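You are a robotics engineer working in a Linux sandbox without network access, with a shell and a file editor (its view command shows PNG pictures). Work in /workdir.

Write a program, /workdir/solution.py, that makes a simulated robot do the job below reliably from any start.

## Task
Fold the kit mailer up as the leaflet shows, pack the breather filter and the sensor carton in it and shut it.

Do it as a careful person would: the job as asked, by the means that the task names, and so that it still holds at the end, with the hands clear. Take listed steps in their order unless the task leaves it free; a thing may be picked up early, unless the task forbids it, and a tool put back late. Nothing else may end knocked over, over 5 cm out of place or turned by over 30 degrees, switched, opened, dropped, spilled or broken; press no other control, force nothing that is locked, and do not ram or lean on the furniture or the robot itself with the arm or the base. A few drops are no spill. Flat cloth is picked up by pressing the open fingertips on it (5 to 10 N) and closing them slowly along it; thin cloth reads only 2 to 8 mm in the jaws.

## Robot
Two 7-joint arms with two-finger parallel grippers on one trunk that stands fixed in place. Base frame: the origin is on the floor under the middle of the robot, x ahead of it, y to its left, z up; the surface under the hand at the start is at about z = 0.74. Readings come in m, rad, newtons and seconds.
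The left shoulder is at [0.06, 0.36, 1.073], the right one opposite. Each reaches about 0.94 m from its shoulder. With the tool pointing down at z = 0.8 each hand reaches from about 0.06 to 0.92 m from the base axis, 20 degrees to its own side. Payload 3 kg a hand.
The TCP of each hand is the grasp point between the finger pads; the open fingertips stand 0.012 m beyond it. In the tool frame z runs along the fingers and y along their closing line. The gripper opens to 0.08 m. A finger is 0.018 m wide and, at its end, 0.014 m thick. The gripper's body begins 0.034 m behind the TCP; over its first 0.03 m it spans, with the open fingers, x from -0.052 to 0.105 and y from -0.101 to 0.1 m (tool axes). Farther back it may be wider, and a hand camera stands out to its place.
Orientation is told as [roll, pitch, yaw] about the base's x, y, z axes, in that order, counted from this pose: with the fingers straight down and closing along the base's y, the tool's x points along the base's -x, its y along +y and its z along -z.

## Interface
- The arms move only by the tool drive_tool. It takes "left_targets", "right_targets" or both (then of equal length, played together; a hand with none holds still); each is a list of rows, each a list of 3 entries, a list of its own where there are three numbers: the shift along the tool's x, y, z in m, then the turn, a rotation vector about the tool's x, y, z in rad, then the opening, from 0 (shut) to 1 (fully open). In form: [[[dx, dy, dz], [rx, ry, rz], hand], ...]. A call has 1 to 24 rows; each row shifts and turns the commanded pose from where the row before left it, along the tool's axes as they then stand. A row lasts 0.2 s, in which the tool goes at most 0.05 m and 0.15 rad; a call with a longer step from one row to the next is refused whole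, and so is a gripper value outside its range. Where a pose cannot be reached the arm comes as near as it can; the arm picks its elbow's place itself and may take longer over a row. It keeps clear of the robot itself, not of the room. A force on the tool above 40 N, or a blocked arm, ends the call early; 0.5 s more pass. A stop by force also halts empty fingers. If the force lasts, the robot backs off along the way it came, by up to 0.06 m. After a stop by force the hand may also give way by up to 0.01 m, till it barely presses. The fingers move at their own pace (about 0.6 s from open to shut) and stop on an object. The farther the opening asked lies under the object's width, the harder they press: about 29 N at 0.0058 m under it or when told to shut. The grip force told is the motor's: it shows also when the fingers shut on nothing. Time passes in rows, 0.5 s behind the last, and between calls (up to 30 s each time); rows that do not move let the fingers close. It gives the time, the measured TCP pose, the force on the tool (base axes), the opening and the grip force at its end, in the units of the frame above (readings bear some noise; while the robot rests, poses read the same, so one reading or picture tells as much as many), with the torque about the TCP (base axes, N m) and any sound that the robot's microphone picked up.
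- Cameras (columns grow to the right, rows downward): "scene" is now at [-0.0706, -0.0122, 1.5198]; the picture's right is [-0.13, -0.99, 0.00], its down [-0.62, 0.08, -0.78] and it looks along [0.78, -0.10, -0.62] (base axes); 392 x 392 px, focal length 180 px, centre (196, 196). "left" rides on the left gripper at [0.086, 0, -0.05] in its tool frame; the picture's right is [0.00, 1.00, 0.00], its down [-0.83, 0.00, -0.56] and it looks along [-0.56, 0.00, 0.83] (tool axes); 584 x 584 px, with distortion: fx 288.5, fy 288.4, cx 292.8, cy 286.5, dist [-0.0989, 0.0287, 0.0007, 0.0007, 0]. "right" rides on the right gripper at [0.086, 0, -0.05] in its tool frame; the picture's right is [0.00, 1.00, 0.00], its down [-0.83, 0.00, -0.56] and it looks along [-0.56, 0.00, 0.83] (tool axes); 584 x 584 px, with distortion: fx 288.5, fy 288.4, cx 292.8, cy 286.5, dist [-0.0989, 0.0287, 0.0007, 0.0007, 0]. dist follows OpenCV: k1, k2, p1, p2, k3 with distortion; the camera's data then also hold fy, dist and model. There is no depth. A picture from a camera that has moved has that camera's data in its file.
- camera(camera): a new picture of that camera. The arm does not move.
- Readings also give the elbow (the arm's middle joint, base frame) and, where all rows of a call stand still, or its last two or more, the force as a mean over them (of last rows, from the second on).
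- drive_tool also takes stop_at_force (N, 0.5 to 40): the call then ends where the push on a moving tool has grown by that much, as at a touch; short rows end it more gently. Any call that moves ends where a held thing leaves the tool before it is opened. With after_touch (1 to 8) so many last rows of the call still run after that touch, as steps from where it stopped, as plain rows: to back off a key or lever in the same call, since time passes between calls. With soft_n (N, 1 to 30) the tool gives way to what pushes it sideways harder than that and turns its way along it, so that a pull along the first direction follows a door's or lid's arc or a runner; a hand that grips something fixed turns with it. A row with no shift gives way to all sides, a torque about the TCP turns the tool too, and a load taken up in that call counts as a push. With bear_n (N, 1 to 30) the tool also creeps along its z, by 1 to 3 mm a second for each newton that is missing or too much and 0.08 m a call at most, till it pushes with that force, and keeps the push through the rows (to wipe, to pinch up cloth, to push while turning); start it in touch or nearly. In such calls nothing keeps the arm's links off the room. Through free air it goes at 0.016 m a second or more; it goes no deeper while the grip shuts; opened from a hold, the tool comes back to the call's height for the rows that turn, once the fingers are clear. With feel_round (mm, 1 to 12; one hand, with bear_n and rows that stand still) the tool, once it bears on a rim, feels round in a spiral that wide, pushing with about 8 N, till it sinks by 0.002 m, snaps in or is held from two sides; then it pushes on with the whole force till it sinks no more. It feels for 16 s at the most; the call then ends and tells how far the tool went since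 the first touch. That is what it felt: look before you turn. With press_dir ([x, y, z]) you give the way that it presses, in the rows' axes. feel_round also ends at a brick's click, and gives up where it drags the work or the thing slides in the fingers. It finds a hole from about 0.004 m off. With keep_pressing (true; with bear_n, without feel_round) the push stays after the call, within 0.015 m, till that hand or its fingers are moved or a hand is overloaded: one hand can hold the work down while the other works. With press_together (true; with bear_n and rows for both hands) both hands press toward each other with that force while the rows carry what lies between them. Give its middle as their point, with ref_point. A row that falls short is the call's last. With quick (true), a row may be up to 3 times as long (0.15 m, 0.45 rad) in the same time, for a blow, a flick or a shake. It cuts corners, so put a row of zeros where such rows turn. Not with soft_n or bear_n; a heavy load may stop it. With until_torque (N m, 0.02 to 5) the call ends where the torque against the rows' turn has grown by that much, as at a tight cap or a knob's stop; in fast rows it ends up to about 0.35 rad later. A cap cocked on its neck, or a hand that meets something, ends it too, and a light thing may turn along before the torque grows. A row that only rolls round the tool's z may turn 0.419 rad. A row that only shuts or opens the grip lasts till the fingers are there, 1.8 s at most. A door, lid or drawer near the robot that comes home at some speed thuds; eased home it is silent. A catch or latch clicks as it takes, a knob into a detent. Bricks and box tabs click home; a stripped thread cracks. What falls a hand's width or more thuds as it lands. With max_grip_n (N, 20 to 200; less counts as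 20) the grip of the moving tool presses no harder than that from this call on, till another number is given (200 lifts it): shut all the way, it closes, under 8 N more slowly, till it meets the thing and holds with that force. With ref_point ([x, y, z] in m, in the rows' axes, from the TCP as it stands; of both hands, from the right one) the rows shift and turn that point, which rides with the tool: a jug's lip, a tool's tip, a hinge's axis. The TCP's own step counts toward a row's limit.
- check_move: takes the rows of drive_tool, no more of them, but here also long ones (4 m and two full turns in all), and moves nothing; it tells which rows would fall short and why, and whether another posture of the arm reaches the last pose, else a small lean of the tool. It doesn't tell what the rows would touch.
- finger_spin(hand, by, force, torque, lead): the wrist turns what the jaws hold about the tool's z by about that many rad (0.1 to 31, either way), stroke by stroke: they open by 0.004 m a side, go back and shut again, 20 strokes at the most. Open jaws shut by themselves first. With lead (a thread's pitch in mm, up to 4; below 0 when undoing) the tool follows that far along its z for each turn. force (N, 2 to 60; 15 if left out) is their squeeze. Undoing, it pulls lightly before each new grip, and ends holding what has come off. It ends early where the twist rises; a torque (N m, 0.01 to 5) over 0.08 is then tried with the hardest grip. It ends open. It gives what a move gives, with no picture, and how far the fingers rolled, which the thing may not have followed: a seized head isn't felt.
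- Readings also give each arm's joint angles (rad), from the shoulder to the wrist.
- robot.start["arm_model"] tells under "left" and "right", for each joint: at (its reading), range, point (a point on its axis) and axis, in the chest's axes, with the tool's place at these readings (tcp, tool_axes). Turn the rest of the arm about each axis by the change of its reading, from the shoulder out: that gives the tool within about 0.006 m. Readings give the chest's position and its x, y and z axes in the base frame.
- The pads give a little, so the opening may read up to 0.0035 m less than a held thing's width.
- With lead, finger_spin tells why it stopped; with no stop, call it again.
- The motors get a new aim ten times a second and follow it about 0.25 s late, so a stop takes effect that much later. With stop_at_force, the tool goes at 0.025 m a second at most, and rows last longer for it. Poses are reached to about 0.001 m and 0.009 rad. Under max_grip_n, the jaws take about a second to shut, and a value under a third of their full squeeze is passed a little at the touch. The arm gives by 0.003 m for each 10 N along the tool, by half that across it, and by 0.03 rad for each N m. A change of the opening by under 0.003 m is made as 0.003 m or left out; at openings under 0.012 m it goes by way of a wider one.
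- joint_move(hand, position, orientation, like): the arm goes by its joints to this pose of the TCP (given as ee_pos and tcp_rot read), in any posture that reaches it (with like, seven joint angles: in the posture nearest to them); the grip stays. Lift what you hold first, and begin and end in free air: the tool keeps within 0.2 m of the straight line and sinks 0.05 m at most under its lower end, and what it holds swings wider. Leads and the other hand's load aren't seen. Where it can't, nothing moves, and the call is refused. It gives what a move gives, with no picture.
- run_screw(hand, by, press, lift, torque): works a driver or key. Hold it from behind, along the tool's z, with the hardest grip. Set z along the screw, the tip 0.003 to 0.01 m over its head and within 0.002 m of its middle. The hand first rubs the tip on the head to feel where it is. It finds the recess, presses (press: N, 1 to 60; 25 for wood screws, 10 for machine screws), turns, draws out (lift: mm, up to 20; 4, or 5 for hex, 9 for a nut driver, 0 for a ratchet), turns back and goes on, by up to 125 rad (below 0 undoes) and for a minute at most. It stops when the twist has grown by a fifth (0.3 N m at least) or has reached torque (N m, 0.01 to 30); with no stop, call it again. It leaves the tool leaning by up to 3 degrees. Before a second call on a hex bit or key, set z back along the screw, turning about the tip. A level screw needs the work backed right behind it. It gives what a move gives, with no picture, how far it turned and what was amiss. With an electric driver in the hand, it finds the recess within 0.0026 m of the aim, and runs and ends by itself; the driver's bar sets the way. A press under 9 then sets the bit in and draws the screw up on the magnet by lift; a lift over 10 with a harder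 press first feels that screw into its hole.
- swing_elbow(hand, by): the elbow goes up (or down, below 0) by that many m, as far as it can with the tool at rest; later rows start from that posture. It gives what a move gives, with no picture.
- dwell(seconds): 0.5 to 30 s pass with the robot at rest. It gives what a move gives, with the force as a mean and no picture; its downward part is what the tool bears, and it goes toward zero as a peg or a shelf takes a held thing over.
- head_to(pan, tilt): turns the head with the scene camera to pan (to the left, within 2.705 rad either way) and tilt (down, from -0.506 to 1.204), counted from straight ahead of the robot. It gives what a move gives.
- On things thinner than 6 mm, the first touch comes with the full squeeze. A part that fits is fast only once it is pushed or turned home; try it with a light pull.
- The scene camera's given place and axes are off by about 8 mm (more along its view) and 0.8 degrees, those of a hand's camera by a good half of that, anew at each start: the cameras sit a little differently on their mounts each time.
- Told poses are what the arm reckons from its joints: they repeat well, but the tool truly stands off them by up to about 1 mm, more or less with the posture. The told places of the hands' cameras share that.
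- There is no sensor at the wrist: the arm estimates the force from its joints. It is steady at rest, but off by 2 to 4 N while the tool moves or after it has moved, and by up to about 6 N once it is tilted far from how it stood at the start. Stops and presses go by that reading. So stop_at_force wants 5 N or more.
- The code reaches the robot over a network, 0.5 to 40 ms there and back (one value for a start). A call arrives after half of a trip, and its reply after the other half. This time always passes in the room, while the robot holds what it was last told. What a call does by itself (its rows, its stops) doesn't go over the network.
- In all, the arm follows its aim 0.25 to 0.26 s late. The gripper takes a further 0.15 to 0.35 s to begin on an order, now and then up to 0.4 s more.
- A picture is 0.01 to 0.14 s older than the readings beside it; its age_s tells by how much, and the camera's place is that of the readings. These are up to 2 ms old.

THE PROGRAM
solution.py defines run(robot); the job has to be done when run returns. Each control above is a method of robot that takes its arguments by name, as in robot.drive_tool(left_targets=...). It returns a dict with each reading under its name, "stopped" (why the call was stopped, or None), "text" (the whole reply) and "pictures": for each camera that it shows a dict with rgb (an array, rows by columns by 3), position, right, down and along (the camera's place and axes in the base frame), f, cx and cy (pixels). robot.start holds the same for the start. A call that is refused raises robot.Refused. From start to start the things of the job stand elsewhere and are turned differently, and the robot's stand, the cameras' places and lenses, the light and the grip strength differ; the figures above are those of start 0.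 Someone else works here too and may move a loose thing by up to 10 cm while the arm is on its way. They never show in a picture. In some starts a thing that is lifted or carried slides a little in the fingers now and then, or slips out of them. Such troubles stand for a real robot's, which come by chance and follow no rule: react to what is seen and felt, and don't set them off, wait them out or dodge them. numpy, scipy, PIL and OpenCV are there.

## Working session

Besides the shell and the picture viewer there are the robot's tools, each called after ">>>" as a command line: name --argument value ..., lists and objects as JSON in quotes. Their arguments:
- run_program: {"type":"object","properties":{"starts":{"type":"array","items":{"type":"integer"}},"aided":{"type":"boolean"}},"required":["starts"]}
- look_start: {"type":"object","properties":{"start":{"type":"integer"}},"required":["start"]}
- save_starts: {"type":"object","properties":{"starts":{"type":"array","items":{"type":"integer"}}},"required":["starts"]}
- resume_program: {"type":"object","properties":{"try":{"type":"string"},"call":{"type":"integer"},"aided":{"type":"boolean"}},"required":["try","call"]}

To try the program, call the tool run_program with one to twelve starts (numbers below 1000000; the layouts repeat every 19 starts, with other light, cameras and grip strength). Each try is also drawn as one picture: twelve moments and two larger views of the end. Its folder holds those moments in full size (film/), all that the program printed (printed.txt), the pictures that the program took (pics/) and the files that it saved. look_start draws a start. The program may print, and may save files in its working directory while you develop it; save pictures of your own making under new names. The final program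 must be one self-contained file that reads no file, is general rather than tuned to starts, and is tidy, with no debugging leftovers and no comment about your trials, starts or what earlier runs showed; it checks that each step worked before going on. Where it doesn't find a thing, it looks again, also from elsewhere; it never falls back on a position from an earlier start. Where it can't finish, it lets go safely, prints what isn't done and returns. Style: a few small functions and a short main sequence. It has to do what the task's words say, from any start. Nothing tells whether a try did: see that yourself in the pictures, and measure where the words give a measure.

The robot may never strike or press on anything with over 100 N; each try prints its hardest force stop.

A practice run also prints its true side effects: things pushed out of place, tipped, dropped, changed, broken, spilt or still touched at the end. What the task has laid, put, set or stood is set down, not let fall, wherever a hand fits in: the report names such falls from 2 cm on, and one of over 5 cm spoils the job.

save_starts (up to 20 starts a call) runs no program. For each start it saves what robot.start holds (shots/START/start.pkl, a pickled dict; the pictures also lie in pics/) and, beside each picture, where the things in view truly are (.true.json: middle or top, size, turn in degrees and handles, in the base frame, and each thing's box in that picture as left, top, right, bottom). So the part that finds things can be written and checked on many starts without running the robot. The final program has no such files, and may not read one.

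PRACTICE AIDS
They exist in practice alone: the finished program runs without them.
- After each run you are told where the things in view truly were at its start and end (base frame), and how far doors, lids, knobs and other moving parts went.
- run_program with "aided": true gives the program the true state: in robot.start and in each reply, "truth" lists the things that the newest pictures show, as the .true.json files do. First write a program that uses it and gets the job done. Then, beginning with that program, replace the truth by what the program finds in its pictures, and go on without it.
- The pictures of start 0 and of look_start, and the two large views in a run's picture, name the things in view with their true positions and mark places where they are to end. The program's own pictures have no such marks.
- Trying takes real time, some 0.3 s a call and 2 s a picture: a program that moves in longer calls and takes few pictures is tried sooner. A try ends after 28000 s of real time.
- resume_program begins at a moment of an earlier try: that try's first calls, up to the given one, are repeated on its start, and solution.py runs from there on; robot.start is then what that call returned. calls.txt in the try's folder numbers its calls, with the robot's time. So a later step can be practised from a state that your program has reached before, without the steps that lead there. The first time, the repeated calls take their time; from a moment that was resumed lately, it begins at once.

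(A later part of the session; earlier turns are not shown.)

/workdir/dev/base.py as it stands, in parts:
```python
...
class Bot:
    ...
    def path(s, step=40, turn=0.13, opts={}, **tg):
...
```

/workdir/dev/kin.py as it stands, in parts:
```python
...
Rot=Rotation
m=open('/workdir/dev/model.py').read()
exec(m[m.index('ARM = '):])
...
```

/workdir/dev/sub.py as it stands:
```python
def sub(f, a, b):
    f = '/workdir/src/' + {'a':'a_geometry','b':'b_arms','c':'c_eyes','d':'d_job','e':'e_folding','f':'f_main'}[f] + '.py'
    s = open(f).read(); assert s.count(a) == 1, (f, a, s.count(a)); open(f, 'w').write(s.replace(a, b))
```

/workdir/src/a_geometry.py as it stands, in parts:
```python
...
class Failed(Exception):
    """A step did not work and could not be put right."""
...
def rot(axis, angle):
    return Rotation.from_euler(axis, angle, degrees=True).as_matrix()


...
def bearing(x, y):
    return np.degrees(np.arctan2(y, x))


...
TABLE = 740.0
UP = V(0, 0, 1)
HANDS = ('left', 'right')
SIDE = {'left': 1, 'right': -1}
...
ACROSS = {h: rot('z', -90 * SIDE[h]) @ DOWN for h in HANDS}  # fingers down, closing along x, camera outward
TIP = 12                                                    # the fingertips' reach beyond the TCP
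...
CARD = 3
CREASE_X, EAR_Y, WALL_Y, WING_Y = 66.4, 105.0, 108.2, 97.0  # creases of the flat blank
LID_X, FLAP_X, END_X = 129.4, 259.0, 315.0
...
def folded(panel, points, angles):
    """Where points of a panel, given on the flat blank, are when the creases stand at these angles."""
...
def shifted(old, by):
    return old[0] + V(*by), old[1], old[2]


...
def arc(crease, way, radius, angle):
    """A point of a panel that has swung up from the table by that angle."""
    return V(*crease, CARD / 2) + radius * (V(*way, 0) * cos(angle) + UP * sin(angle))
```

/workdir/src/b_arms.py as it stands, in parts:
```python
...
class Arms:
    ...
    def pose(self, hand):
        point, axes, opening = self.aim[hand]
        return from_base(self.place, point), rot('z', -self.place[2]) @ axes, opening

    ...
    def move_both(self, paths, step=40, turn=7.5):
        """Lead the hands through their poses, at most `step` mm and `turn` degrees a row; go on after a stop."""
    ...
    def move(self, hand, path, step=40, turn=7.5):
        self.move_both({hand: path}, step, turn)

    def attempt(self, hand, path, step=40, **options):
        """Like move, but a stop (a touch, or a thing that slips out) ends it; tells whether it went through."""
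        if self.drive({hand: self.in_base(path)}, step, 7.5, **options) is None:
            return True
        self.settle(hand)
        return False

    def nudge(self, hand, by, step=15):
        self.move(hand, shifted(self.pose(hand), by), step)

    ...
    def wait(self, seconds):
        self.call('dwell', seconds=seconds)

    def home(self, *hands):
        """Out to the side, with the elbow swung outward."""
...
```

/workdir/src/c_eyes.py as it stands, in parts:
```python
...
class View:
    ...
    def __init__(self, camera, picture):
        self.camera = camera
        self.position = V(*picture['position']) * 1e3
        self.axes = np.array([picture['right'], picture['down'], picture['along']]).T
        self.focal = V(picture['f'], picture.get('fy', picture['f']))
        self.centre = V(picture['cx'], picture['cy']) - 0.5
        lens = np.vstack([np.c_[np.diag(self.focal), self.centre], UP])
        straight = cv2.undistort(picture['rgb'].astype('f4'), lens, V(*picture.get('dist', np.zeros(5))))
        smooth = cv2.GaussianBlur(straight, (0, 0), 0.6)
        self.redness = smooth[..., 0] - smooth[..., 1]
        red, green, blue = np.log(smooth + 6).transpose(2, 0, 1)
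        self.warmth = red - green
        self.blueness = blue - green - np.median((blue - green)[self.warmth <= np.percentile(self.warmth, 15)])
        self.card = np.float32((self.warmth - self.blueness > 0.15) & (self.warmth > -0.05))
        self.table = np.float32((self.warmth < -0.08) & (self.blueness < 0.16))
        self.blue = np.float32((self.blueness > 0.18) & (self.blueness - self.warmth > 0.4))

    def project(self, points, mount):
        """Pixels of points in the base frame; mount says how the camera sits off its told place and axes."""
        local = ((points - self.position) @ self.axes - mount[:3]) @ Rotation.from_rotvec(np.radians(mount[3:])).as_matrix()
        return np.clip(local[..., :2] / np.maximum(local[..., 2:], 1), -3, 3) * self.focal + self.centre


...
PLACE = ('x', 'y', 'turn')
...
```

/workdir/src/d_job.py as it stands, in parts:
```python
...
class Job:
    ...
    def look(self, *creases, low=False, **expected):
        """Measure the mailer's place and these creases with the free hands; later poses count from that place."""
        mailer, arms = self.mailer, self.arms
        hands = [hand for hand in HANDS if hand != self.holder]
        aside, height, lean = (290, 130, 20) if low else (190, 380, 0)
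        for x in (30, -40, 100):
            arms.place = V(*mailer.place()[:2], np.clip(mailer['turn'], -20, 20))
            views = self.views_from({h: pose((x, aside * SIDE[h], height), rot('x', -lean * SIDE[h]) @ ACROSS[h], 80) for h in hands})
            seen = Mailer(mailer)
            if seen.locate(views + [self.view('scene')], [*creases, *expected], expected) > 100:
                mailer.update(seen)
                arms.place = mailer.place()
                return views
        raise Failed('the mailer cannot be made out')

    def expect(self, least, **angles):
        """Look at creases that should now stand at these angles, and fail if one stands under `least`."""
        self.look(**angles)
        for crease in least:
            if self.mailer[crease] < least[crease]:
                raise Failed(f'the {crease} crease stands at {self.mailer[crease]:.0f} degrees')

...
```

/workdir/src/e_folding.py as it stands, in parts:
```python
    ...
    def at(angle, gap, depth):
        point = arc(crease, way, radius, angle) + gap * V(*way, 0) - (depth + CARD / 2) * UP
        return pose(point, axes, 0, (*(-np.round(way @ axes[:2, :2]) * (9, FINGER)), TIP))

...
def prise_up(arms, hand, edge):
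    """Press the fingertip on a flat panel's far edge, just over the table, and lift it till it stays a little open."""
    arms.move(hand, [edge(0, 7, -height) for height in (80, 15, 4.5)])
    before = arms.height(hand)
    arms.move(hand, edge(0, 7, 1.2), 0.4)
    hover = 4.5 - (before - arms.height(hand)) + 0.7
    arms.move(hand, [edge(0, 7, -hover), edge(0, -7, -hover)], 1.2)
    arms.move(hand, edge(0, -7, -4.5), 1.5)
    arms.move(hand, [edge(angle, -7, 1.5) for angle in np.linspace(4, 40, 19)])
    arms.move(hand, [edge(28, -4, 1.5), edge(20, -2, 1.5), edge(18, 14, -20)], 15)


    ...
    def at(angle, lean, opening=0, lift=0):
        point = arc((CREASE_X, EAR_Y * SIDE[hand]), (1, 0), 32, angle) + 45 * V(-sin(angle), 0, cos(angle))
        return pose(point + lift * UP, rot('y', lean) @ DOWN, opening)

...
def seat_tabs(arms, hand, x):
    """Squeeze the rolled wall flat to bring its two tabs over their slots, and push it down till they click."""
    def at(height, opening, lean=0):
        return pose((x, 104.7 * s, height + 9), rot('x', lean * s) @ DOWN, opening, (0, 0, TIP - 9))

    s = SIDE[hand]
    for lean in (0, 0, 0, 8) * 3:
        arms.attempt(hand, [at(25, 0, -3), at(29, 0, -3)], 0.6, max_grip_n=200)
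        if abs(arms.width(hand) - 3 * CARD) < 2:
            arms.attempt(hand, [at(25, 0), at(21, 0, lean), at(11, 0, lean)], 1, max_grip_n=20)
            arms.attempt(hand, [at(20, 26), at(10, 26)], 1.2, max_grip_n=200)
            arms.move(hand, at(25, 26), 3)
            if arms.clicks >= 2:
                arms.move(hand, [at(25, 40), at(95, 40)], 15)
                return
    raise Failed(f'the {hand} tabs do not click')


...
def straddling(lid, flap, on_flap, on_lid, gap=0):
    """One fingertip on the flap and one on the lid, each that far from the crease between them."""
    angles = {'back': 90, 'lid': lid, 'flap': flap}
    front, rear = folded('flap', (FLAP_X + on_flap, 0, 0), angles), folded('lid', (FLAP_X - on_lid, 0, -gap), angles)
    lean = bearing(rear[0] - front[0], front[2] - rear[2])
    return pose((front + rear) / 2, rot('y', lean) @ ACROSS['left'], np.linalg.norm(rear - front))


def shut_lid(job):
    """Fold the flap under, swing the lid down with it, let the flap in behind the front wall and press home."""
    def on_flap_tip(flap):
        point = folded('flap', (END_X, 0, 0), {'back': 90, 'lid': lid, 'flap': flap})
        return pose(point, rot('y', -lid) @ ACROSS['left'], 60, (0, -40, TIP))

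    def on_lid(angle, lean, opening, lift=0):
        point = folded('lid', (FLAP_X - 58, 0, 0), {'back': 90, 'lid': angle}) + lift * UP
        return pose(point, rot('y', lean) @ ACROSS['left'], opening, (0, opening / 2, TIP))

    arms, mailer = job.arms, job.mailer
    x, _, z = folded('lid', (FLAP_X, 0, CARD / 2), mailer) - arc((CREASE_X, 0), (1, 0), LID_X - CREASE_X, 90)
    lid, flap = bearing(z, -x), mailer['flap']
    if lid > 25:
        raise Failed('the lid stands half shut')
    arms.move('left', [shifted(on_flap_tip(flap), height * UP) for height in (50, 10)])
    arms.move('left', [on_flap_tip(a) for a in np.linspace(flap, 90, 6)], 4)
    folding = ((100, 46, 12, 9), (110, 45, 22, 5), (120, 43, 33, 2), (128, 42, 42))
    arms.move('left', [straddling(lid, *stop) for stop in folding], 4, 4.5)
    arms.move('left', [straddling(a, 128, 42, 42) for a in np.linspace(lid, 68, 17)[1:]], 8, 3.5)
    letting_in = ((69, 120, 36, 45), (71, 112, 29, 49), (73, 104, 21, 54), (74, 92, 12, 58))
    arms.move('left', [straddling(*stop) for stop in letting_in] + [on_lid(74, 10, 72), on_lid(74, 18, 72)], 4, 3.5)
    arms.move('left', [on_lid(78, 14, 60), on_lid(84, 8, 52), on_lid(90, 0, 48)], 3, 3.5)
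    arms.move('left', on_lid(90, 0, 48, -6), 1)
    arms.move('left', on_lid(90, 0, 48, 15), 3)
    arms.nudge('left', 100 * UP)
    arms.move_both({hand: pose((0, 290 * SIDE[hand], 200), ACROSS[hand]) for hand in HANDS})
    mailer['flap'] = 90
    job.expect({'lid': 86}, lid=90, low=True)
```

```bash
cd /workdir; sed -n '/== 14/,$p' runs/127_start27/log.txt | cut -c1-140 | head -12; grep -B3 -A3 "seat_tabs:985 stopped" runs/127_start19/log.txt | cut -c1-150;  grep -B2 -A3 "seat_tabs:982 stopped" runs/127_start21/log.txt | cut -c1-150; grep -B3 -A2 "roll_side:965 stopped" runs/127_start25/log.txt | cut -c1-150; grep -A3 "prise_up:675 stopped" runs/127_start7/log.txt | cut -c1-150; cat dev/ov.py; ls runs/127_start27/look3*
```

```text
== 14 shut the lid call 340 t=747
  342 shut_lid:1077 lid=5 flap=83 @[537.8  16.4  -0.5] l[ 52.   1. 197.] F[-3.  3.  4.]
  343 shut_lid:1079 lid=8 flap=120 l[ 52.   1. 163.] F[-2.  2.  6.]
  345 shut_lid:1080 lid=70 flap=106 @[541.8  17.   -1. ] l[-29.   1.  86.] F[-0.  2.  0.]
  346 shut_lid:1082 lid=75 flap=100 @[539.4  16.8  -1.3] l[-36.   1.  98.] F[-2.  4. -1.]
  347 shut_lid:1083 lid=88 flap=92 @[544.4  16.6  -1.3] l[-28.   1.  68.] F[ 0.  4. -1.]
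  348 shut_lid:1084 lid=91 flap=89 l[-28.   1.  63.] F[-3.  5.  3.]
  355 LOOK [541.3  16.2  -1.1] err [-3.1 -0.4  0.2] lid=45(91) n=415 3s
PRINT shut the lid: the lid crease stands at 45 degrees
  355 WITHDRAW
  366 LOOK [544.3  16.   -1.4] err [-0.1 -0.6 -0. ] front=89(89) back=92(91) lid=83(91) flap=82(89) lfe=90(90) lbe=88(90) lo=90(90) lt=90(89
PRINT shut the lid: the lid stands half shut
  254 seat_tabs:982 li=109 lt=69 l[-36. 106.  29.] F[-1.  1. -2.] w10/34
  255 ! seat_tabs:984 heard: click, click
  255 seat_tabs:984 li=101 lt=80 l[-34. 107.  21.] F[-3. 12. 29.] w10/22
  256 ! seat_tabs:985 stopped in row 2 (left hand): the force on the tool passed its limit at 50 N 
  256 seat_tabs:985 li=88 lt=92 back=89 l[-33. 106.  20.] F[0. 1. 1.]
  262 LOOK [524.8  16.7   1.6] err [ 0.4 -1.1  0.8] lid=-0(0) n=252 2s
== 10 let go of the tray call 262 t=560
  237 roll_side:971 ri=41 rt=97 back=86 r[-36. -94.  31.] F[0. 3. 2.]
  238 roll_side:972 ri=83 rt=84 rfe=90 @[519.6  13.4  -0.3] r[ -36. -103.   27.] F[-0.  7.  0.] w18/14
  239 ! seat_tabs:982 stopped in row 6 (left hand): the force on the tool passed its limit at 40 N 
  239 seat_tabs:982 ri=103 rt=78 r[ -36. -107.   27.] F[-0.  2. -0.] w9/33
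  240 ! seat_tabs:984 heard: click, click
  241 seat_tabs:985 ri=89 rt=90 r[ -34. -103.   20.] F[-6. -3. 26.]
  203 true_up_back:940 lid=-2 r[   1. -106.  100.] F[-2. -0. -3.]
  207 LOOK [510.7  12.9  -0.3] err [-1.9 -0.1 -0.1] back=87(86) lid=-2(-2) n=292 3s
  209 roll_side:963 front=82 back=83 l[-66.  63.  58.] F[-1.  0. -2.] w3/33 r[ -35. -269.    1.] F[-3. -2. -1.]
  211 ! roll_side:965 stopped in row 8 (left hand): the force on the tool passed its limit at 40 N 
  211 roll_side:965 front=90 rt=3 ro=4 l[-66.  63.  39.] F[ 0.  4. -1.] w3/33 r[ -35. -253.    4.] F[-1. -3. -2.]
  212 roll_side:965 ri=3 l[-66.  63.  39.] F[-2.  9.  7.] w3/33 r[ -35. -251.    6.] F[-1. -7. -0.]
  103 ! prise_up:675 stopped in row 9 (left hand): the force on the tool passed its limit at 40 N 
  104 prise_up:675 l[335. -50.   7.] F[-3.  1.  2.] r[  -1. -191.    5.] F[-4.  3. 32.]
  105 prise_up:677 l[336. -51.   2.] F[-3.  2.  6.] r[  -1. -191.    5.] F[-4.  3. 32.]
  106 prise_up:679 @[354.6  26.    0.8] l[327. -47.   3.] F[10.  4. -1.] r[  -1. -191.    5.] F[-4.  1. 34.]
"""ov.py look.pkl [out] : fitted (red) and true (cyan) outlines"""
import sys,pickle,glob
exec(''.join(open(f).read() for f in sorted(glob.glob('/workdir/src/[a-c]*.py'))))
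def truth(L):
    m=Mailer(L['after']); m.update(L['A']); m.update(zip(PLACE,L['place'])); return m
def draw(L, models, size=584):
    out=[]
    for cam,p in L['pics']:
        v=View(cam,p); k=size/p['rgb'].shape[0]
        im=cv2.resize((255*(p['rgb']/255.)**.6).astype('u1'),(size,size),interpolation=cv2.INTER_CUBIC)
        for m,c in zip(models,((255,0,0),(0,255,255))):
            for pn in PANELS:
                px=(m.pixels(v,pn,CORNERS[pn][::2]+V(0,0,1.5))+.5)*k-.5
                cv2.polylines(im,[(px*16).astype('i4')],True,c,1,shift=4)
        for _,pn,pts,nr,seen in models[0].edges(v,3):
            for q in seen: cv2.circle(im,tuple(((q+.5)*k).astype(int).tolist()),1,(255,255,0),-1)
        out.append(im)
    return np.hstack(out)
if __name__=='__main__':
    L=pickle.load(open(sys.argv[1],'rb'))
    ms=[Mailer(L['after'])]+([truth(L)] if L['place'] is not None else [])
    cv2.imwrite(sys.argv[2] if len(sys.argv)>2 else '/workdir/pics/ov.png',draw(L,ms,700 if len(L['pics'])<3 else 600)[...,::-1])
runs/127_start27/look304.pkl
runs/127_start27/look340.pkl
runs/127_start27/look355.pkl
runs/127_start27/look366.pkl
runs/127_start27/look373.pkl
runs/127_start27/look380.pkl
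```

```bash
cd /workdir; python3 dev/ov.py runs/127_start27/look355.pkl; python3 -c "
import cv2; im=cv2.imread('/workdir/pics/ov.png'); cv2.imwrite('/workdir/pics/ov.png', cv2.resize(im,None,fx=.8,fy=.8,interpolation=cv2.INTER_AREA))"
```

```text
(no output)
```

View /workdir/pics/ov.png

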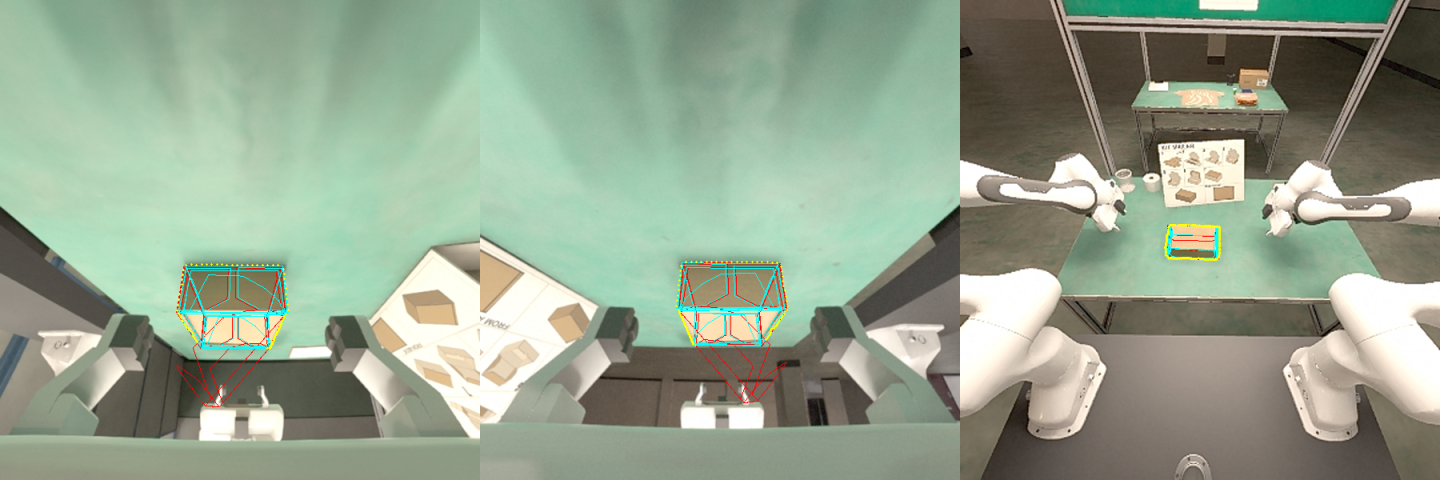

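```bash
cd /workdir; for d in runs/12[237]_*; do grep -q "== 14" $d/log.txt || continue; echo "${d:5:12} $(grep 'LOOK.*lw=' $d/log.txt | grep -v front= | tail -1 | grep -o '\[[0-9.]* \|err \[[^ ]* \|lid=[-0-9()]*' | tr -d '\n') | $(sed -n '/== 14/,/LOOK/p' $d/log.txt | grep -v ' ! \|LOOK\|==' | sed 's/l\[.*//; s/ *[0-9]* shut_lid:10//; s/@\[\([0-9.]*\)[^]]*\]/@\1/' | head -4 | tr '\n' '|')"; done | cut -c1-210
```

```text
122_start11 [523.7 err [-1.1 lid=-0(-2) | 64 flap=87 |66 lid=4 flap=119 @531.4 |66 flap=126 |67 back=91 lid=68 flap=119 |
122_start12 [513.9 err [-0.7 lid=-2(-2) | 64 lid=-0 flap=86 @517.4 |66 lid=4 flap=128 @520.4 |67 lid=69 flap=124 @517.8 |69 lid=76 flap=100 @521.2 |
122_start5 [521.5 err [-1.7 lid=1(-2) | 64 lid=-2 flap=88 |66 flap=85 |66 lid=4 flap=126 @528.4 |67 lid=68 flap=119 |
122_start9 [518.3 err [-1.5 lid=-1(-2) | 64 lid=-1 flap=89 |66 lid=3 flap=124 @523.4 |67 lid=68 flap=120 |69 lid=75 flap=101 @528.2 |
123_start16 [522.5 err [-1.7 lid=-2(-2) | 70 lid=-1 flap=87 |72 flap=126 @527.4 |73 lid=68 flap=123 |75 lid=75 flap=101 @532.2 |
123_start17 [515.5 err [-0.1 lid=-0(-2) | 70 flap=90 @515.8 |72 flap=126 lid=3 @519.6 |73 lid=67 @522.6 |75 flap=101 lid=73 |
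123_start3 [500.9 err [-1.3 lid=-1(-2) | 70 flap=88 |72 lid=3 flap=125 @504.4 |73 back=91 lid=68 @506.8 |75 lid=74 flap=101 |
123_start7 [507.5 err [-0.9 lid=-2(-2) | 70 flap=87 |72 flap=122 lid=1 @510.8 |73 flap=117 lid=67 @516.4 |75 flap=101 lid=74 |
127_start14 [503.1 err [-3.1 lid=0(-2) | 77 flap=86 @506.8 |79 lid=2 flap=120 |80 lid=67 flap=116 @511.8 |82 lid=73 flap=101 |
127_start19 [525.7 err [0.1 lid=-1(-2) | 77 lid=-1 flap=88 |79 lid=9 flap=120 @539.6 |79 flap=123 |80 lid=70 flap=108 |
127_start21 [520.3 err [-1.5 lid=-2(-2) | 77 flap=87 |79 flap=120 lid=3 @527.4 |80 flap=114 lid=68 @532.4 |82 flap=101 lid=74 |
127_start25 [507.3 err [-0.9 lid=-1(-2) | 77 flap=90 |79 flap=127 @509.4 |80 lid=66 @511.6 |82 flap=102 lid=73 @513.8 |
127_start27 [524.9 err [-0.3 lid=-1(-2) | 77 lid=5 flap=83 @537.8 |79 lid=8 flap=120 |80 lid=70 flap=106 @541.8 |82 lid=75 flap=100 @539.4 |
127_start7 [507.6 err [-1.2 lid=-1(-2) | 77 flap=88 |79 flap=124 lid=4 @514.8 |80 flap=116 lid=68 back=91 |82 flap=101 lid=75 |
```

```bash
cd /workdir; cp -r src dev/src_127; python3 - <<'E'
import sys; sys.path.insert(0,'/workdir/dev')
from sub import sub
sub('e', "[at(25, 0), at(21, 0, lean), at(11, 0, lean)], 1,", "[at(25, 0), at(21, 0, lean), at(11, 0, lean), at(20, 0)], 1,")
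sub('e', "arms.attempt(hand, [at(20, 26), at(10, 26)], 1.2, max_grip_n=200)", "arms.attempt(hand, [at(24, 26), at(10, 26)], 1, max_grip_n=200)")
sub('e', """    arms.move(hand, [edge(0, 7, -height) for height in (80, 15, 4.5)])
""", """    arms.move(hand, [edge(0, 7, -height) for height in (80, 25, 14, 9, 6, 4.5)])
""")
sub('d', "(290, 130, 20) if low", "(290, 170, 16) if low")
sub('c', """        self.card = np.float32((self.warmth - self.blueness > 0.15) & (self.warmth > -0.05))
""", """        self.card = np.float32((self.warmth - self.blueness > 0.15) & (self.warmth > -0.05) & self.on_table(red.shape))
""")
sub('c', """    def project(self, points, mount):""", """    def on_table(self, shape):
        \"\"\"Which pixels look down at the table, not past it into the room.\"\"\"
        rays = np.dstack([(np.dstack(np.indices(shape)[::-1]) - self.centre) / self.focal, np.ones(shape)]) @ self.axes.T
        spots = self.position + rays * (self.position[2] - TABLE) / np.maximum(-rays[..., 2:], 1e-3)
        return (np.abs(spots[..., :2] - (650, 0)) < 600).all(2)

    def project(self, points, mount):""")
f = 'src/e_folding.py'
s = open(f).read()
old = s[s.index('def shut_lid'):]
new = '''def on_lid(angle, lean, opening, lift=0):
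    """The open fingertips on the lid, toward its front edge."""
    point = folded('lid', (FLAP_X - 58, 0, 0), {'back': 90, 'lid': angle}) + lift * UP
    return pose(point, rot('y', lean) @ ACROSS['left'], opening, (0, opening / 2, TIP))


def tuck_flap_in(arms, lid, flap):
    """Fold the flap under, swing the lid down with it and let the flap in behind the front wall."""
    def on_flap_tip(angle):
        point = folded('flap', (END_X, 0, 0), {'back': 90, 'lid': lid, 'flap': angle})
        return pose(point, rot('y', -lid) @ ACROSS['left'], 60, (0, -40, TIP))

    arms.move('left', [shifted(on_flap_tip(flap), height * UP) for height in (50, 10)])
    arms.move('left', [on_flap_tip(a) for a in np.linspace(flap, 90, 6)], 4)
    folding = ((100, 46, 12, 8), (110, 45, 22, 4), (120, 43, 33, 1), (130, 42, 42), (140, 42, 42))
    arms.move('left', [straddling(lid, *stop) for stop in folding], 4, 4.5)
    arms.wait(4)
    arms.move('left', [straddling(a, 130, 42, 42) for a in np.linspace(lid, 40, 10)[1:]], 8, 3.5)
    arms.place = arms.place + (6, 0, 0)  # pushing the flap slides the mailer back a little
    arms.move('left', [straddling(a, 128, 42, 42) for a in range(44, 69, 4)], 8, 3.5)
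    letting_in = ((69, 120, 36, 45), (71, 112, 29, 49), (73, 104, 21, 54), (74, 92, 12, 58))
    arms.move('left', [straddling(*stop) for stop in letting_in] + [on_lid(74, 10, 72), on_lid(74, 18, 72)], 4, 3.5)


def shut_lid(job):
    """Tuck the flap in and press the lid home."""
    arms, mailer = job.arms, job.mailer
    x, _, z = folded('lid', (FLAP_X, 0, CARD / 2), mailer) - arc((CREASE_X, 0), (1, 0), LID_X - CREASE_X, 90)
    lid = bearing(z, -x)
    if lid < 25:
        tuck_flap_in(arms, lid, mailer['flap'])
    elif lid > 74:
        arms.move('left', on_lid(78, 14, 60, 60))
    else:
        raise Failed('the lid stands half shut')
    arms.move('left', [on_lid(78, 14, 60), on_lid(84, 8, 52), on_lid(90, 0, 48)], 3, 3.5)
    arms.move('left', on_lid(90, 0, 48, -6), 1)
    arms.move('left', on_lid(90, 0, 48, 15), 3)
    arms.nudge('left', 100 * UP)
    arms.move_both({hand: pose((0, 290 * SIDE[hand], 200), ACROSS[hand]) for hand in HANDS})
    mailer.update(zip(PLACE, arms.place), back=90, flap=90)
    job.expect({'lid': 86}, lid=90, low=True)
'''
open(f, 'w').write(s.replace(old, new))
E
./mk2 from=127_start27:14 v=shut; (timeout 570 python3 dev/bench.py 127_start2 127_start19 123_start7 > dev/bench.out 2>&1; cat dev/bench.out)
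```

```text
resume at call 340
127_25:360 v3 [-2.7  0.9 -0.4] n=345 lid=89(91)
127_27:373 v3 [ 0.4 -1.   0. ] n=605 front=89(89) back=92(91) lid=83(91) flap=80(89) lfe=85(90) lbe=87(90) lo=90(90) lt=90(89) li=90(90) lw=93(92) rfe=86(90) rbe=86(90) ro=91(90) rt=90(90) ri=90(90) r
127_27:380 v3 [ 0.2 -0.8  0.1] n=594 front=89(89) back=92(91) lid=84(91) flap=79(89) lfe=85(90) lbe=87(90) lo=90(90) lt=90(89) li=90(90) lw=93(92) rfe=85(90) rbe=87(90) ro=90(90) rt=90(90) ri=90(90) r
94 looks 3 bad
```

>>> resume_program --try "127_start27" --call 340 --aided true

```text
start 27: the program ran to its end; ended at 744 s after 2 calls; force stops 2, the hardest at 61 N; side effects: none; picture: runs/128_start27/film.png
truly, at the start (base frame, m): kit mailer middle [0.444, -0.102, 0.741], turned -123.0 degrees; breather filter middle [0.569, 0.263, 0.76], turned -19.0 degrees; kit mailer inside top [0.447, -0.104, 0.743], turned -123.0 degrees; sensor carton middle [0.57, -0.448, 0.754], turned -150.0 degrees; kit mailer right lid wing middle [0.543, -0.31, 0.741], turned to 0.0 degrees (shut 90.0, open 0.0); kit mailer left inner wall middle [0.557, 0.074, 0.741], turned to 0.0 degrees (shut 90.0, open 0.0); kit mailer left wall top middle [0.539, 0.045, 0.741], turned to 0.0 degrees (shut 90.0, open 0.0); kit mailer right back ear middle [0.452, -0.268, 0.741], turned to 0.0 degrees (shut 90.0, open 0.0); kit mailer lid middle [0.607, -0.207, 0.741], turned to -0.0 degrees (shut 90.0, open 0.0); kit mailer left outer wall middle [0.52, 0.016, 0.741], turned to 0.0 degrees (shut 90.0, open 0.0); kit mailer back wall middle [0.527, -0.155, 0.741], turned to -0.0 degrees (shut 90.0, open 0.0); kit mailer tuck flap middle [0.685, -0.258, 0.741], turned to -0.0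 degrees (shut 90.0, open 0.0); kit mailer left back ear middle [0.598, -0.041, 0.741], turned to 0.0 degrees (shut 90.0, open 0.0); kit mailer left front ear middle [0.436, 0.064, 0.741], turned to -0.0 degrees (shut 90.0, open 0.0); kit mailer right outer wall middle [0.368, -0.22, 0.741], turned to 0.0 degrees (shut 90.0, open 0.0); kit mailer right wall top middle [0.349, -0.249, 0.741], turned to 0.0 degrees (shut 90.0, open 0.0)
truly, at the end (base frame, m): kit mailer middle [0.533, 0.085, 0.741], turned -115.0 degrees; breather filter middle [0.536, 0.133, 0.763], turned -43.0 degrees; kit mailer inside top [0.537, 0.084, 0.743], turned -115.0 degrees; sensor carton middle [0.504, 0.051, 0.757], turned 154.0 degrees; kit mailer tuck flap middle [0.604, 0.052, 0.962], turned to -2.5 degrees (shut 90.0, open 0.0); kit mailer lid middle [0.598, 0.055, 0.869], turned to -2.5 degrees (shut 90.0, open 0.0); kit mailer left lid wing middle [0.647, 0.164, 0.871], turned to 6.4 degrees (shut 90.0, open 0.0); kit mailer right lid wing middle [0.535, -0.043, 0.872], turned to 40.6 degrees (shut 90.0, open 0.0); kit mailer back wall middle [0.594, 0.057, 0.773], turned to 89.0 degrees (shut 90.0, open 0.0); kit mailer right wall top middle [0.488, -0.01, 0.805], turned to 88.8 degrees (shut 90.0, open 0.0); kit mailer left inner wall middle [0.588, 0.201, 0.811], turned to 42.0 degrees (shut 90.0, open 0.0); kit mailer left back ear middle [0.613, 0.166, 0.772], turned to 85.8 degrees (shut 90.0, open 0.0); kit mailer right outer wall middle [0.486, -0.013, 0.773], turned to 89.6 degrees (shut 90.0, open 0.0); kit mailer front wall middle [0.473, 0.114, 0.773], turned to 90.0 degrees (shut 90.0, open 0.0); kit mailer left wall top middle [0.599, 0.224, 0.789], turned to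 56.1 degrees (shut 90.0, open 0.0); kit mailer left front ear middle [0.545, 0.196, 0.772], turned to 89.1 degrees (shut 90.0, open 0.0)
truly, parts that move: kit mailer right lid wing turns from 90 (shut) to 0 (open) degrees: 0 at the start, -0.7 to 48.1 on the way, 40.6 at the end; kit mailer left inner wall turns from 90 (shut) to 0 (open) degrees: 0 at the start, 0 to 78 on the way, 42 at the end; kit mailer left wall top turns from 90 (shut) to 0 (open) degrees: 0 at the start, 0 to 99.2 on the way, 56.1 at the end; kit mailer right back ear turns from 90 (shut) to 0 (open) degrees: 0 at the start, -40.6 to 155.6 on the way, 89.6 at the end; kit mailer lid turns from 90 (shut) to 0 (open) degrees: -0 at the start, -6.2 to 37.2 on the way, -2.5 at the end; kit mailer left outer wall turns from 90 (shut) to 0 (open) degrees: 0 at the start, 0 to 90.4 on the way, 44 at the end; kit mailer back wall turns from 90 (shut) to 0 (open) degrees: -0 at the start, -0.2 to 151.5 on the way, 89 at the end; kit mailer tuck flap turns from 90 (shut) to 0 (open) degrees: -0 at the start, -15 to 37.1 on the way, -2.5 at the end
shut the lid: a hand did not get to its place
```

```bash
cd /workdir; ./lg 1 150
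```

```text
runs/128_start27
== 14 shut the lid call 340 t=742
  341 tuck_flap_in:1079 @[532.9  85.4 -25.6] l[ 69.  44. 253.] F[-1.  4. -1.]
PRINT shut the lid: a hand did not get to its place
  341 WITHDRAW
```

```bash
cd /workdir; ls; cat mk2; wc -l src/*.py; diff -r src dev/src_127
```

```text
dev
lg
mk
mk2
pics
runs
shots
sm
solution.py
src
start0
#!/usr/bin/env python3
"""mk2 [final] [last=N] [retry] [from=RUN:step] [v=word,word]"""
import sys,glob,base64,pickle,ast
a=dict((x.split('=',1)+[True])[:2] for x in sys.argv[1:])
s=''.join(open(f).read() for f in sorted(glob.glob('/workdir/src/*.py')))
if 'final' not in a:
    state=None
    if 'from' in a:
        r,k=a['from'].split(':'); raw=open(glob.glob(f'/workdir/runs/{r}*/state{k}.pkl')[0],'rb').read(); state=base64.b64encode(raw).decode(); print('resume at call',pickle.loads(raw)['n'])
    s+=open('/workdir/dev/hook.py').read()+f"STATE={state!r}\nLAST={int(a.get('last',99))}\nRETRY={'retry' in a}\nCHUNK={a.get('chunk','').split(',')!r}\nVERBOSE=lambda step: any(w in step for w in {str(a.get('v','#')).split(',')!r})\n"
    if 'extra' in a: s+=open(a['extra']).read()
ast.parse(s); open('/workdir/solution.py','w').write(s)
  131 src/a_geometry.py
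  131 src/b_arms.py
  202 src/c_eyes.py
  189 src/d_job.py
  455 src/e_folding.py
   60 src/f_main.py
 1168 total
diff -r src/c_eyes.py dev/src_127/c_eyes.py
20c20
<         self.card = np.float32((self.warmth - self.blueness > 0.15) & (self.warmth > -0.05) & self.on_table(red.shape))
---
>         self.card = np.float32((self.warmth - self.blueness > 0.15) & (self.warmth > -0.05))
23,28d22
< 
<     def on_table(self, shape):
<         """Which pixels look down at the table, not past it into the room."""
<         rays = np.dstack([(np.dstack(np.indices(shape)[::-1]) - self.centre) / self.focal, np.ones(shape)]) @ self.axes.T
<         spots = self.position + rays * (self.position[2] - TABLE) / np.maximum(-rays[..., 2:], 1e-3)
<         return (np.abs(spots[..., :2] - (650, 0)) < 600).all(2)
diff -r src/d_job.py dev/src_127/d_job.py
30c30
<         aside, height, lean = (290, 170, 16) if low else (190, 380, 0)
---
>         aside, height, lean = (290, 130, 20) if low else (190, 380, 0)
diff -r src/e_folding.py dev/src_127/e_folding.py
28c28
<     arms.move(hand, [edge(0, 7, -height) for height in (80, 25, 14, 9, 6, 4.5)])
---
>     arms.move(hand, [edge(0, 7, -height) for height in (80, 15, 4.5)])
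337,338c337,338
<             arms.attempt(hand, [at(25, 0), at(21, 0, lean), at(11, 0, lean), at(20, 0)], 1, max_grip_n=20)
<             arms.attempt(hand, [at(24, 26), at(10, 26)], 1, max_grip_n=200)
---
>             arms.attempt(hand, [at(25, 0), at(21, 0, lean), at(11, 0, lean)], 1, max_grip_n=20)
>             arms.attempt(hand, [at(20, 26), at(10, 26)], 1.2, max_grip_n=200)
414,423c414,417
< def on_lid(angle, lean, opening, lift=0):
<     """The open fingertips on the lid, toward its front edge."""
<     point = folded('lid', (FLAP_X - 58, 0, 0), {'back': 90, 'lid': angle}) + lift * UP
<     return pose(point, rot('y', lean) @ ACROSS['left'], opening, (0, opening / 2, TIP))
< 
< 
< def tuck_flap_in(arms, lid, flap):
<     """Fold the flap under, swing the lid down with it and let the flap in behind the front wall."""
<     def on_flap_tip(angle):
<         point = folded('flap', (END_X, 0, 0), {'back': 90, 'lid': lid, 'flap': angle})
---
> def shut_lid(job):
>     """Fold the flap under, swing the lid down with it, let the flap in behind the front wall and press home."""
>     def on_flap_tip(flap):
>         point = folded('flap', (END_X, 0, 0), {'back': 90, 'lid': lid, 'flap': flap})
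425a420,428
>     def on_lid(angle, lean, opening, lift=0):
>         point = folded('lid', (FLAP_X - 58, 0, 0), {'back': 90, 'lid': angle}) + lift * UP
>         return pose(point, rot('y', lean) @ ACROSS['left'], opening, (0, opening / 2, TIP))
> 
>     arms, mailer = job.arms, job.mailer
>     x, _, z = folded('lid', (FLAP_X, 0, CARD / 2), mailer) - arc((CREASE_X, 0), (1, 0), LID_X - CREASE_X, 90)
>     lid, flap = bearing(z, -x), mailer['flap']
>     if lid > 25:
>         raise Failed('the lid stands half shut')
428c431
<     folding = ((100, 46, 12, 8), (110, 45, 22, 4), (120, 43, 33, 1), (130, 42, 42), (140, 42, 42))
---
>     folding = ((100, 46, 12, 9), (110, 45, 22, 5), (120, 43, 33, 2), (128, 42, 42))
430,433c433
<     arms.wait(4)
<     arms.move('left', [straddling(a, 130, 42, 42) for a in np.linspace(lid, 40, 10)[1:]], 8, 3.5)
<     arms.place = arms.place + (6, 0, 0)  # pushing the flap slides the mailer back a little
<     arms.move('left', [straddling(a, 128, 42, 42) for a in range(44, 69, 4)], 8, 3.5)
---
>     arms.move('left', [straddling(a, 128, 42, 42) for a in np.linspace(lid, 68, 17)[1:]], 8, 3.5)
436,448d435
< 
< 
< def shut_lid(job):
<     """Tuck the flap in and press the lid home."""
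<     arms, mailer = job.arms, job.mailer
<     x, _, z = folded('lid', (FLAP_X, 0, CARD / 2), mailer) - arc((CREASE_X, 0), (1, 0), LID_X - CREASE_X, 90)
<     lid = bearing(z, -x)
<     if lid < 25:
<         tuck_flap_in(arms, lid, mailer['flap'])
<     elif lid > 74:
<         arms.move('left', on_lid(78, 14, 60, 60))
<     else:
<         raise Failed('the lid stands half shut')
454c441
<     mailer.update(zip(PLACE, arms.place), back=90, flap=90)
---
>     mailer['flap'] = 90
```

```bash
cd /workdir; cat src/a_*.py src/b_*.py
```

```text
"""Fold the kit mailer, pack the filter and the carton in it and shut it.

Lengths are in mm and angles in degrees.  The steps are written in the mailer's own frame: its origin is
on the table under the middle of the floor panel, x leads toward the lid, y to the left and z up.
"""
import re
from contextlib import suppress

import cv2
import numpy as np
from scipy.optimize import least_squares
from scipy.spatial.transform import Rotation


class Failed(Exception):
    """A step did not work and could not be put right."""


# ---------------------------------------------------------------- geometry

def V(*numbers):
    return np.array(numbers, float)


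def rot(axis, angle):
    return Rotation.from_euler(axis, angle, degrees=True).as_matrix()


def sin(angle):
    return np.sin(np.radians(angle))


def cos(angle):
    return np.cos(np.radians(angle))


def bearing(x, y):
    return np.degrees(np.arctan2(y, x))


def blend(at, stations, *rows):
    """Each row's value between its stations."""
    return [np.interp(at, stations, row) for row in rows]


TABLE = 740.0
UP = V(0, 0, 1)
HANDS = ('left', 'right')
SIDE = {'left': 1, 'right': -1}
OTHER = {'left': 'right', 'right': 'left'}
DOWN = np.diag([-1.0, 1.0, -1.0])                           # fingers down, closing along y
ACROSS = {h: rot('z', -90 * SIDE[h]) @ DOWN for h in HANDS}  # fingers down, closing along x, camera outward
TIP = 12                                                    # the fingertips' reach beyond the TCP
FINGER = 14                                                 # a fingertip's thickness
CARD = 3
CREASE_X, EAR_Y, WALL_Y, WING_Y = 66.4, 105.0, 108.2, 97.0  # creases of the flat blank
LID_X, FLAP_X, END_X = 129.4, 259.0, 315.0


def blank_panels():
    """Each panel's parent, a point of its crease, the way it leads from there and its outline, lying flat."""
    def mirrored(*half):
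        return list(half) + [(x, -y) for x, y in half[::-1]]

    panels = {
        'floor': (None, None, None, mirrored((-CREASE_X, WALL_Y), (CREASE_X, WALL_Y))),
        'front': ('floor', (-CREASE_X, 0), (-1, 0), mirrored((-CREASE_X, EAR_Y), (-LID_X, EAR_Y))),
        'back': ('floor', (CREASE_X, 0), (1, 0), mirrored((CREASE_X, EAR_Y), (LID_X, EAR_Y))),
        'lid': ('back', (LID_X, 0), (1, 0), mirrored((LID_X, WING_Y), (FLAP_X, WING_Y))),
        'flap': ('lid', (FLAP_X, 0), (1, 0), mirrored((FLAP_X, 92), (296, 92), (310, 86), (END_X, 72))),
    }
    ear = [(68, EAR_Y), (68, 166), (111, 166), (125, 140), (127, EAR_Y)]
    for hand, s in SIDE.items():
        for name, parent, outline in (
                ('front ear', 'front', [(-x, y) for x, y in ear]),
                ('back ear', 'back', ear),
                ('outer', 'floor', [(-66, WALL_Y), (-66, 171.2), (66, 171.2), (66, WALL_Y)]),
                ('top', hand + ' outer', [(-66, 171.2), (-63, 178.2), (63, 178.2), (66, 171.2)]),
                ('inner', hand + ' top', [(-63, 178.2), (-60.5, 238), (60.5, 238), (63, 178.2)]),
                ('wing', 'lid', [(131, WING_Y), (137, 115), (157, 134), (185, 150), (233, 150), (251, WING_Y)])):
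            panels[f'{hand} {name}'] = (parent, (0, s * outline[0][1]), (0, s), [(x, s * y) for x, y in outline])
    return panels


PANELS = blank_panels()


def folded(panel, points, angles):
    """Where points of a panel, given on the flat blank, are when the creases stand at these angles."""
    points = np.array(points, float)
    while panel != 'floor':
        parent, crease, way, _ = PANELS[panel]
        if angles.get(panel):
            centre = V(*crease, CARD / 2)
            turn = Rotation.from_rotvec(V(way[1], -way[0], 0) * np.radians(angles[panel]))
            points = (points - centre) @ turn.as_matrix().T + centre
        panel = parent
    return points


def to_base(place, points):
    """From the frame of a mailer at place (x, y, turn) to the robot's base frame."""
    return np.asarray(points, float) @ rot('z', place[2]).T + V(place[0], place[1], TABLE)


def from_base(place, points):
    return (np.asarray(points, float) - V(place[0], place[1], TABLE)) @ rot('z', place[2])


def pose(point, axes, opening=None, at=(0, 0, TIP)):
    """The hand's pose with its own point `at` on `point`; with no opening given the fingers stay."""
    return V(*point) - axes @ V(*at), axes, opening


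def shifted(old, by):
    return old[0] + V(*by), old[1], old[2]


def raised_to(height, old):
    """The pose lifted, if need be, till fingers, body and camera are that high above the table."""
    point, axes, opening = old
    parts = (((0, 0, 3), (9, opening / 2 + FINGER, 9)), ((0, 0, -20), (10, opening / 2 + 26, 14)),
             ((0, 0, -73), (22, 102, 39)), ((90, 0, -68), (17, 13, 17)))
    lowest = point[2] + min(axes[2] @ centre - np.abs(axes[2]) @ size for centre, size in parts)
    return shifted(old, UP * max(0, height - lowest))


def arc(crease, way, radius, angle):
    """A point of a panel that has swung up from the table by that angle."""
    return V(*crease, CARD / 2) + radius * (V(*way, 0) * cos(angle) + UP * sin(angle))


# ---------------------------------------------------------------- arms

ELBOW_OUT = [-1.74, 0.85, 1.73, 2.41, -0.95, 1.15, -0.98]  # a posture that keeps the forearm off the lid


class Arms:
    """Moves the hands through poses given in the mailer's frame."""

    def __init__(self, robot):
        self.robot = robot
        self.reading = dict(robot.start)
        self.place = V(0, 0, 0)
        self.clicks = 0
        self.aim = {h: (*self.measured(h), min(self.width(h), 80)) for h in HANDS}

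    def call(self, control, **arguments):
        reply = getattr(self.robot, control)(**arguments)
        self.reading.update(reply)
        self.clicks += sum(line.count('click') for line in reply['text'].splitlines() if line.startswith('heard'))
        return reply

    def measured(self, hand):
        axes = Rotation.from_euler('xyz', self.reading[hand + '_tcp_rot']).as_matrix() @ DOWN
        return V(*self.reading[hand + '_ee_pos']) * 1e3, axes

    def width(self, hand):
        return self.reading[hand + '_gripper_width'] * 1e3

    def force(self, hand):
        return V(*self.reading[hand + '_wrist_force']) @ rot('z', self.place[2])

    def pose(self, hand):
        point, axes, opening = self.aim[hand]
        return from_base(self.place, point), rot('z', -self.place[2]) @ axes, opening

    def height(self, hand):
        """How high the fingertips really are above the table."""
        point, axes = self.measured(hand)
        return point[2] + TIP * axes[2, 2] - TABLE

    def settle(self, hand):
        """Count on from where the hand really is."""
        self.aim[hand] = (*self.measured(hand), self.aim[hand][2])

    def plan(self, paths, step, turn):
        """Rows for each hand, and for each row the number of the pose that it leads to."""
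        rows, leads_to = {h: [] for h in paths}, []
        for number, poses in enumerate(zip(*paths.values())):
            legs = {}
            for hand, (point, axes, opening) in zip(paths, poses):
                start, start_axes, held = self.aim[hand]
                self.aim[hand] = (point, axes, held if opening is None else opening)
                legs[hand] = (start_axes, point - start, Rotation.from_matrix(start_axes.T @ axes).as_rotvec())
            count = max(1, *(int(np.ceil(max(np.linalg.norm(shift) / step, np.degrees(np.linalg.norm(spin)) / turn) - 1e-6))
                             for _, shift, spin in legs.values()))
            for hand, (axes, shift, spin) in legs.items():
                for k in range(count):
                    now = axes @ Rotation.from_rotvec(spin * k / count).as_matrix()
                    rows[hand].append([(shift @ now / count / 1e3).tolist(), (spin / count).tolist(), self.aim[hand][2] / 80])
            leads_to += [number] * count
        return rows, leads_to

    def drive(self, paths, step, turn, **options):
        """Returns None, or the number of the pose on the way to which the robot stopped."""
        rows, leads_to = self.plan(paths, step, turn)
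        told = ''
        for first in range(0, len(leads_to), 24):
            reply = self.call('drive_tool', **{h + '_targets': rows[h][first:first + 24] for h in paths}, **options)
            told += reply['text']
            for hand in paths:
                if f'{hand} hand out of reach' in told:
                    self.settle(hand)
            if reply['stopped']:
                row = re.search(r'in row (\d+)', reply['text'])
                return leads_to[min(first + (int(row[1]) - 1 if row else 0), len(leads_to) - 1)]
        return None

    def in_base(self, path):
        return [(to_base(self.place, point), rot('z', self.place[2]) @ axes, opening)
                for point, axes, opening in (path if isinstance(path, list) else [path])]

    def move_both(self, paths, step=40, turn=7.5):
        """Lead the hands through their poses, at most `step` mm and `turn` degrees a row; go on after a stop."""
        paths = {hand: self.in_base(path) for hand, path in paths.items()}
        for _ in range(3):
            count = len(next(iter(paths.values())))
            stopped_at = self.drive(paths, step, turn)
            if stopped_at is None:
                if all(np.linalg.norm(self.measured(h)[0] - paths[h][-1][0]) < 18 for h in paths):
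                    return
                break
            paths = {h: paths[h][stopped_at:] if h in paths else [self.aim[h]] * (count - stopped_at) for h in HANDS}
            for hand in HANDS:
                self.settle(hand)
        raise Failed('a hand did not get to its place')

    def move(self, hand, path, step=40, turn=7.5):
        self.move_both({hand: path}, step, turn)

    def attempt(self, hand, path, step=40, **options):
        """Like move, but a stop (a touch, or a thing that slips out) ends it; tells whether it went through."""
        if self.drive({hand: self.in_base(path)}, step, 7.5, **options) is None:
            return True
        self.settle(hand)
        return False

    def nudge(self, hand, by, step=15):
        self.move(hand, shifted(self.pose(hand), by), step)

    def grip(self, hand, opening, **options):
        self.attempt(hand, (*self.pose(hand)[:2], opening), **options)

    def pinch(self, hand):
        """Shut the jaws and make sure that card lies between them."""
        self.grip(hand, 0)
        if not 1.2 < self.width(hand) < 8.5:
            raise Failed('the jaws missed the card')

    def wait(self, seconds):
        self.call('dwell', seconds=seconds)

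    def home(self, *hands):
        """Out to the side, with the elbow swung outward."""
        points = {hand: V(520, 400 * SIDE[hand], TABLE + 260) for hand in hands}
        self.drive({hand: [(points[hand], self.aim[hand][1], None)] for hand in hands}, 45, 8)
        for hand in hands:
            with suppress(self.robot.Refused):
                self.call('joint_move', hand=hand, position=(points[hand] / 1e3).tolist(), like=ELBOW_OUT,
                          orientation=Rotation.from_matrix(ACROSS[hand] @ DOWN.T).as_euler('xyz').tolist())
            self.settle(hand)
```

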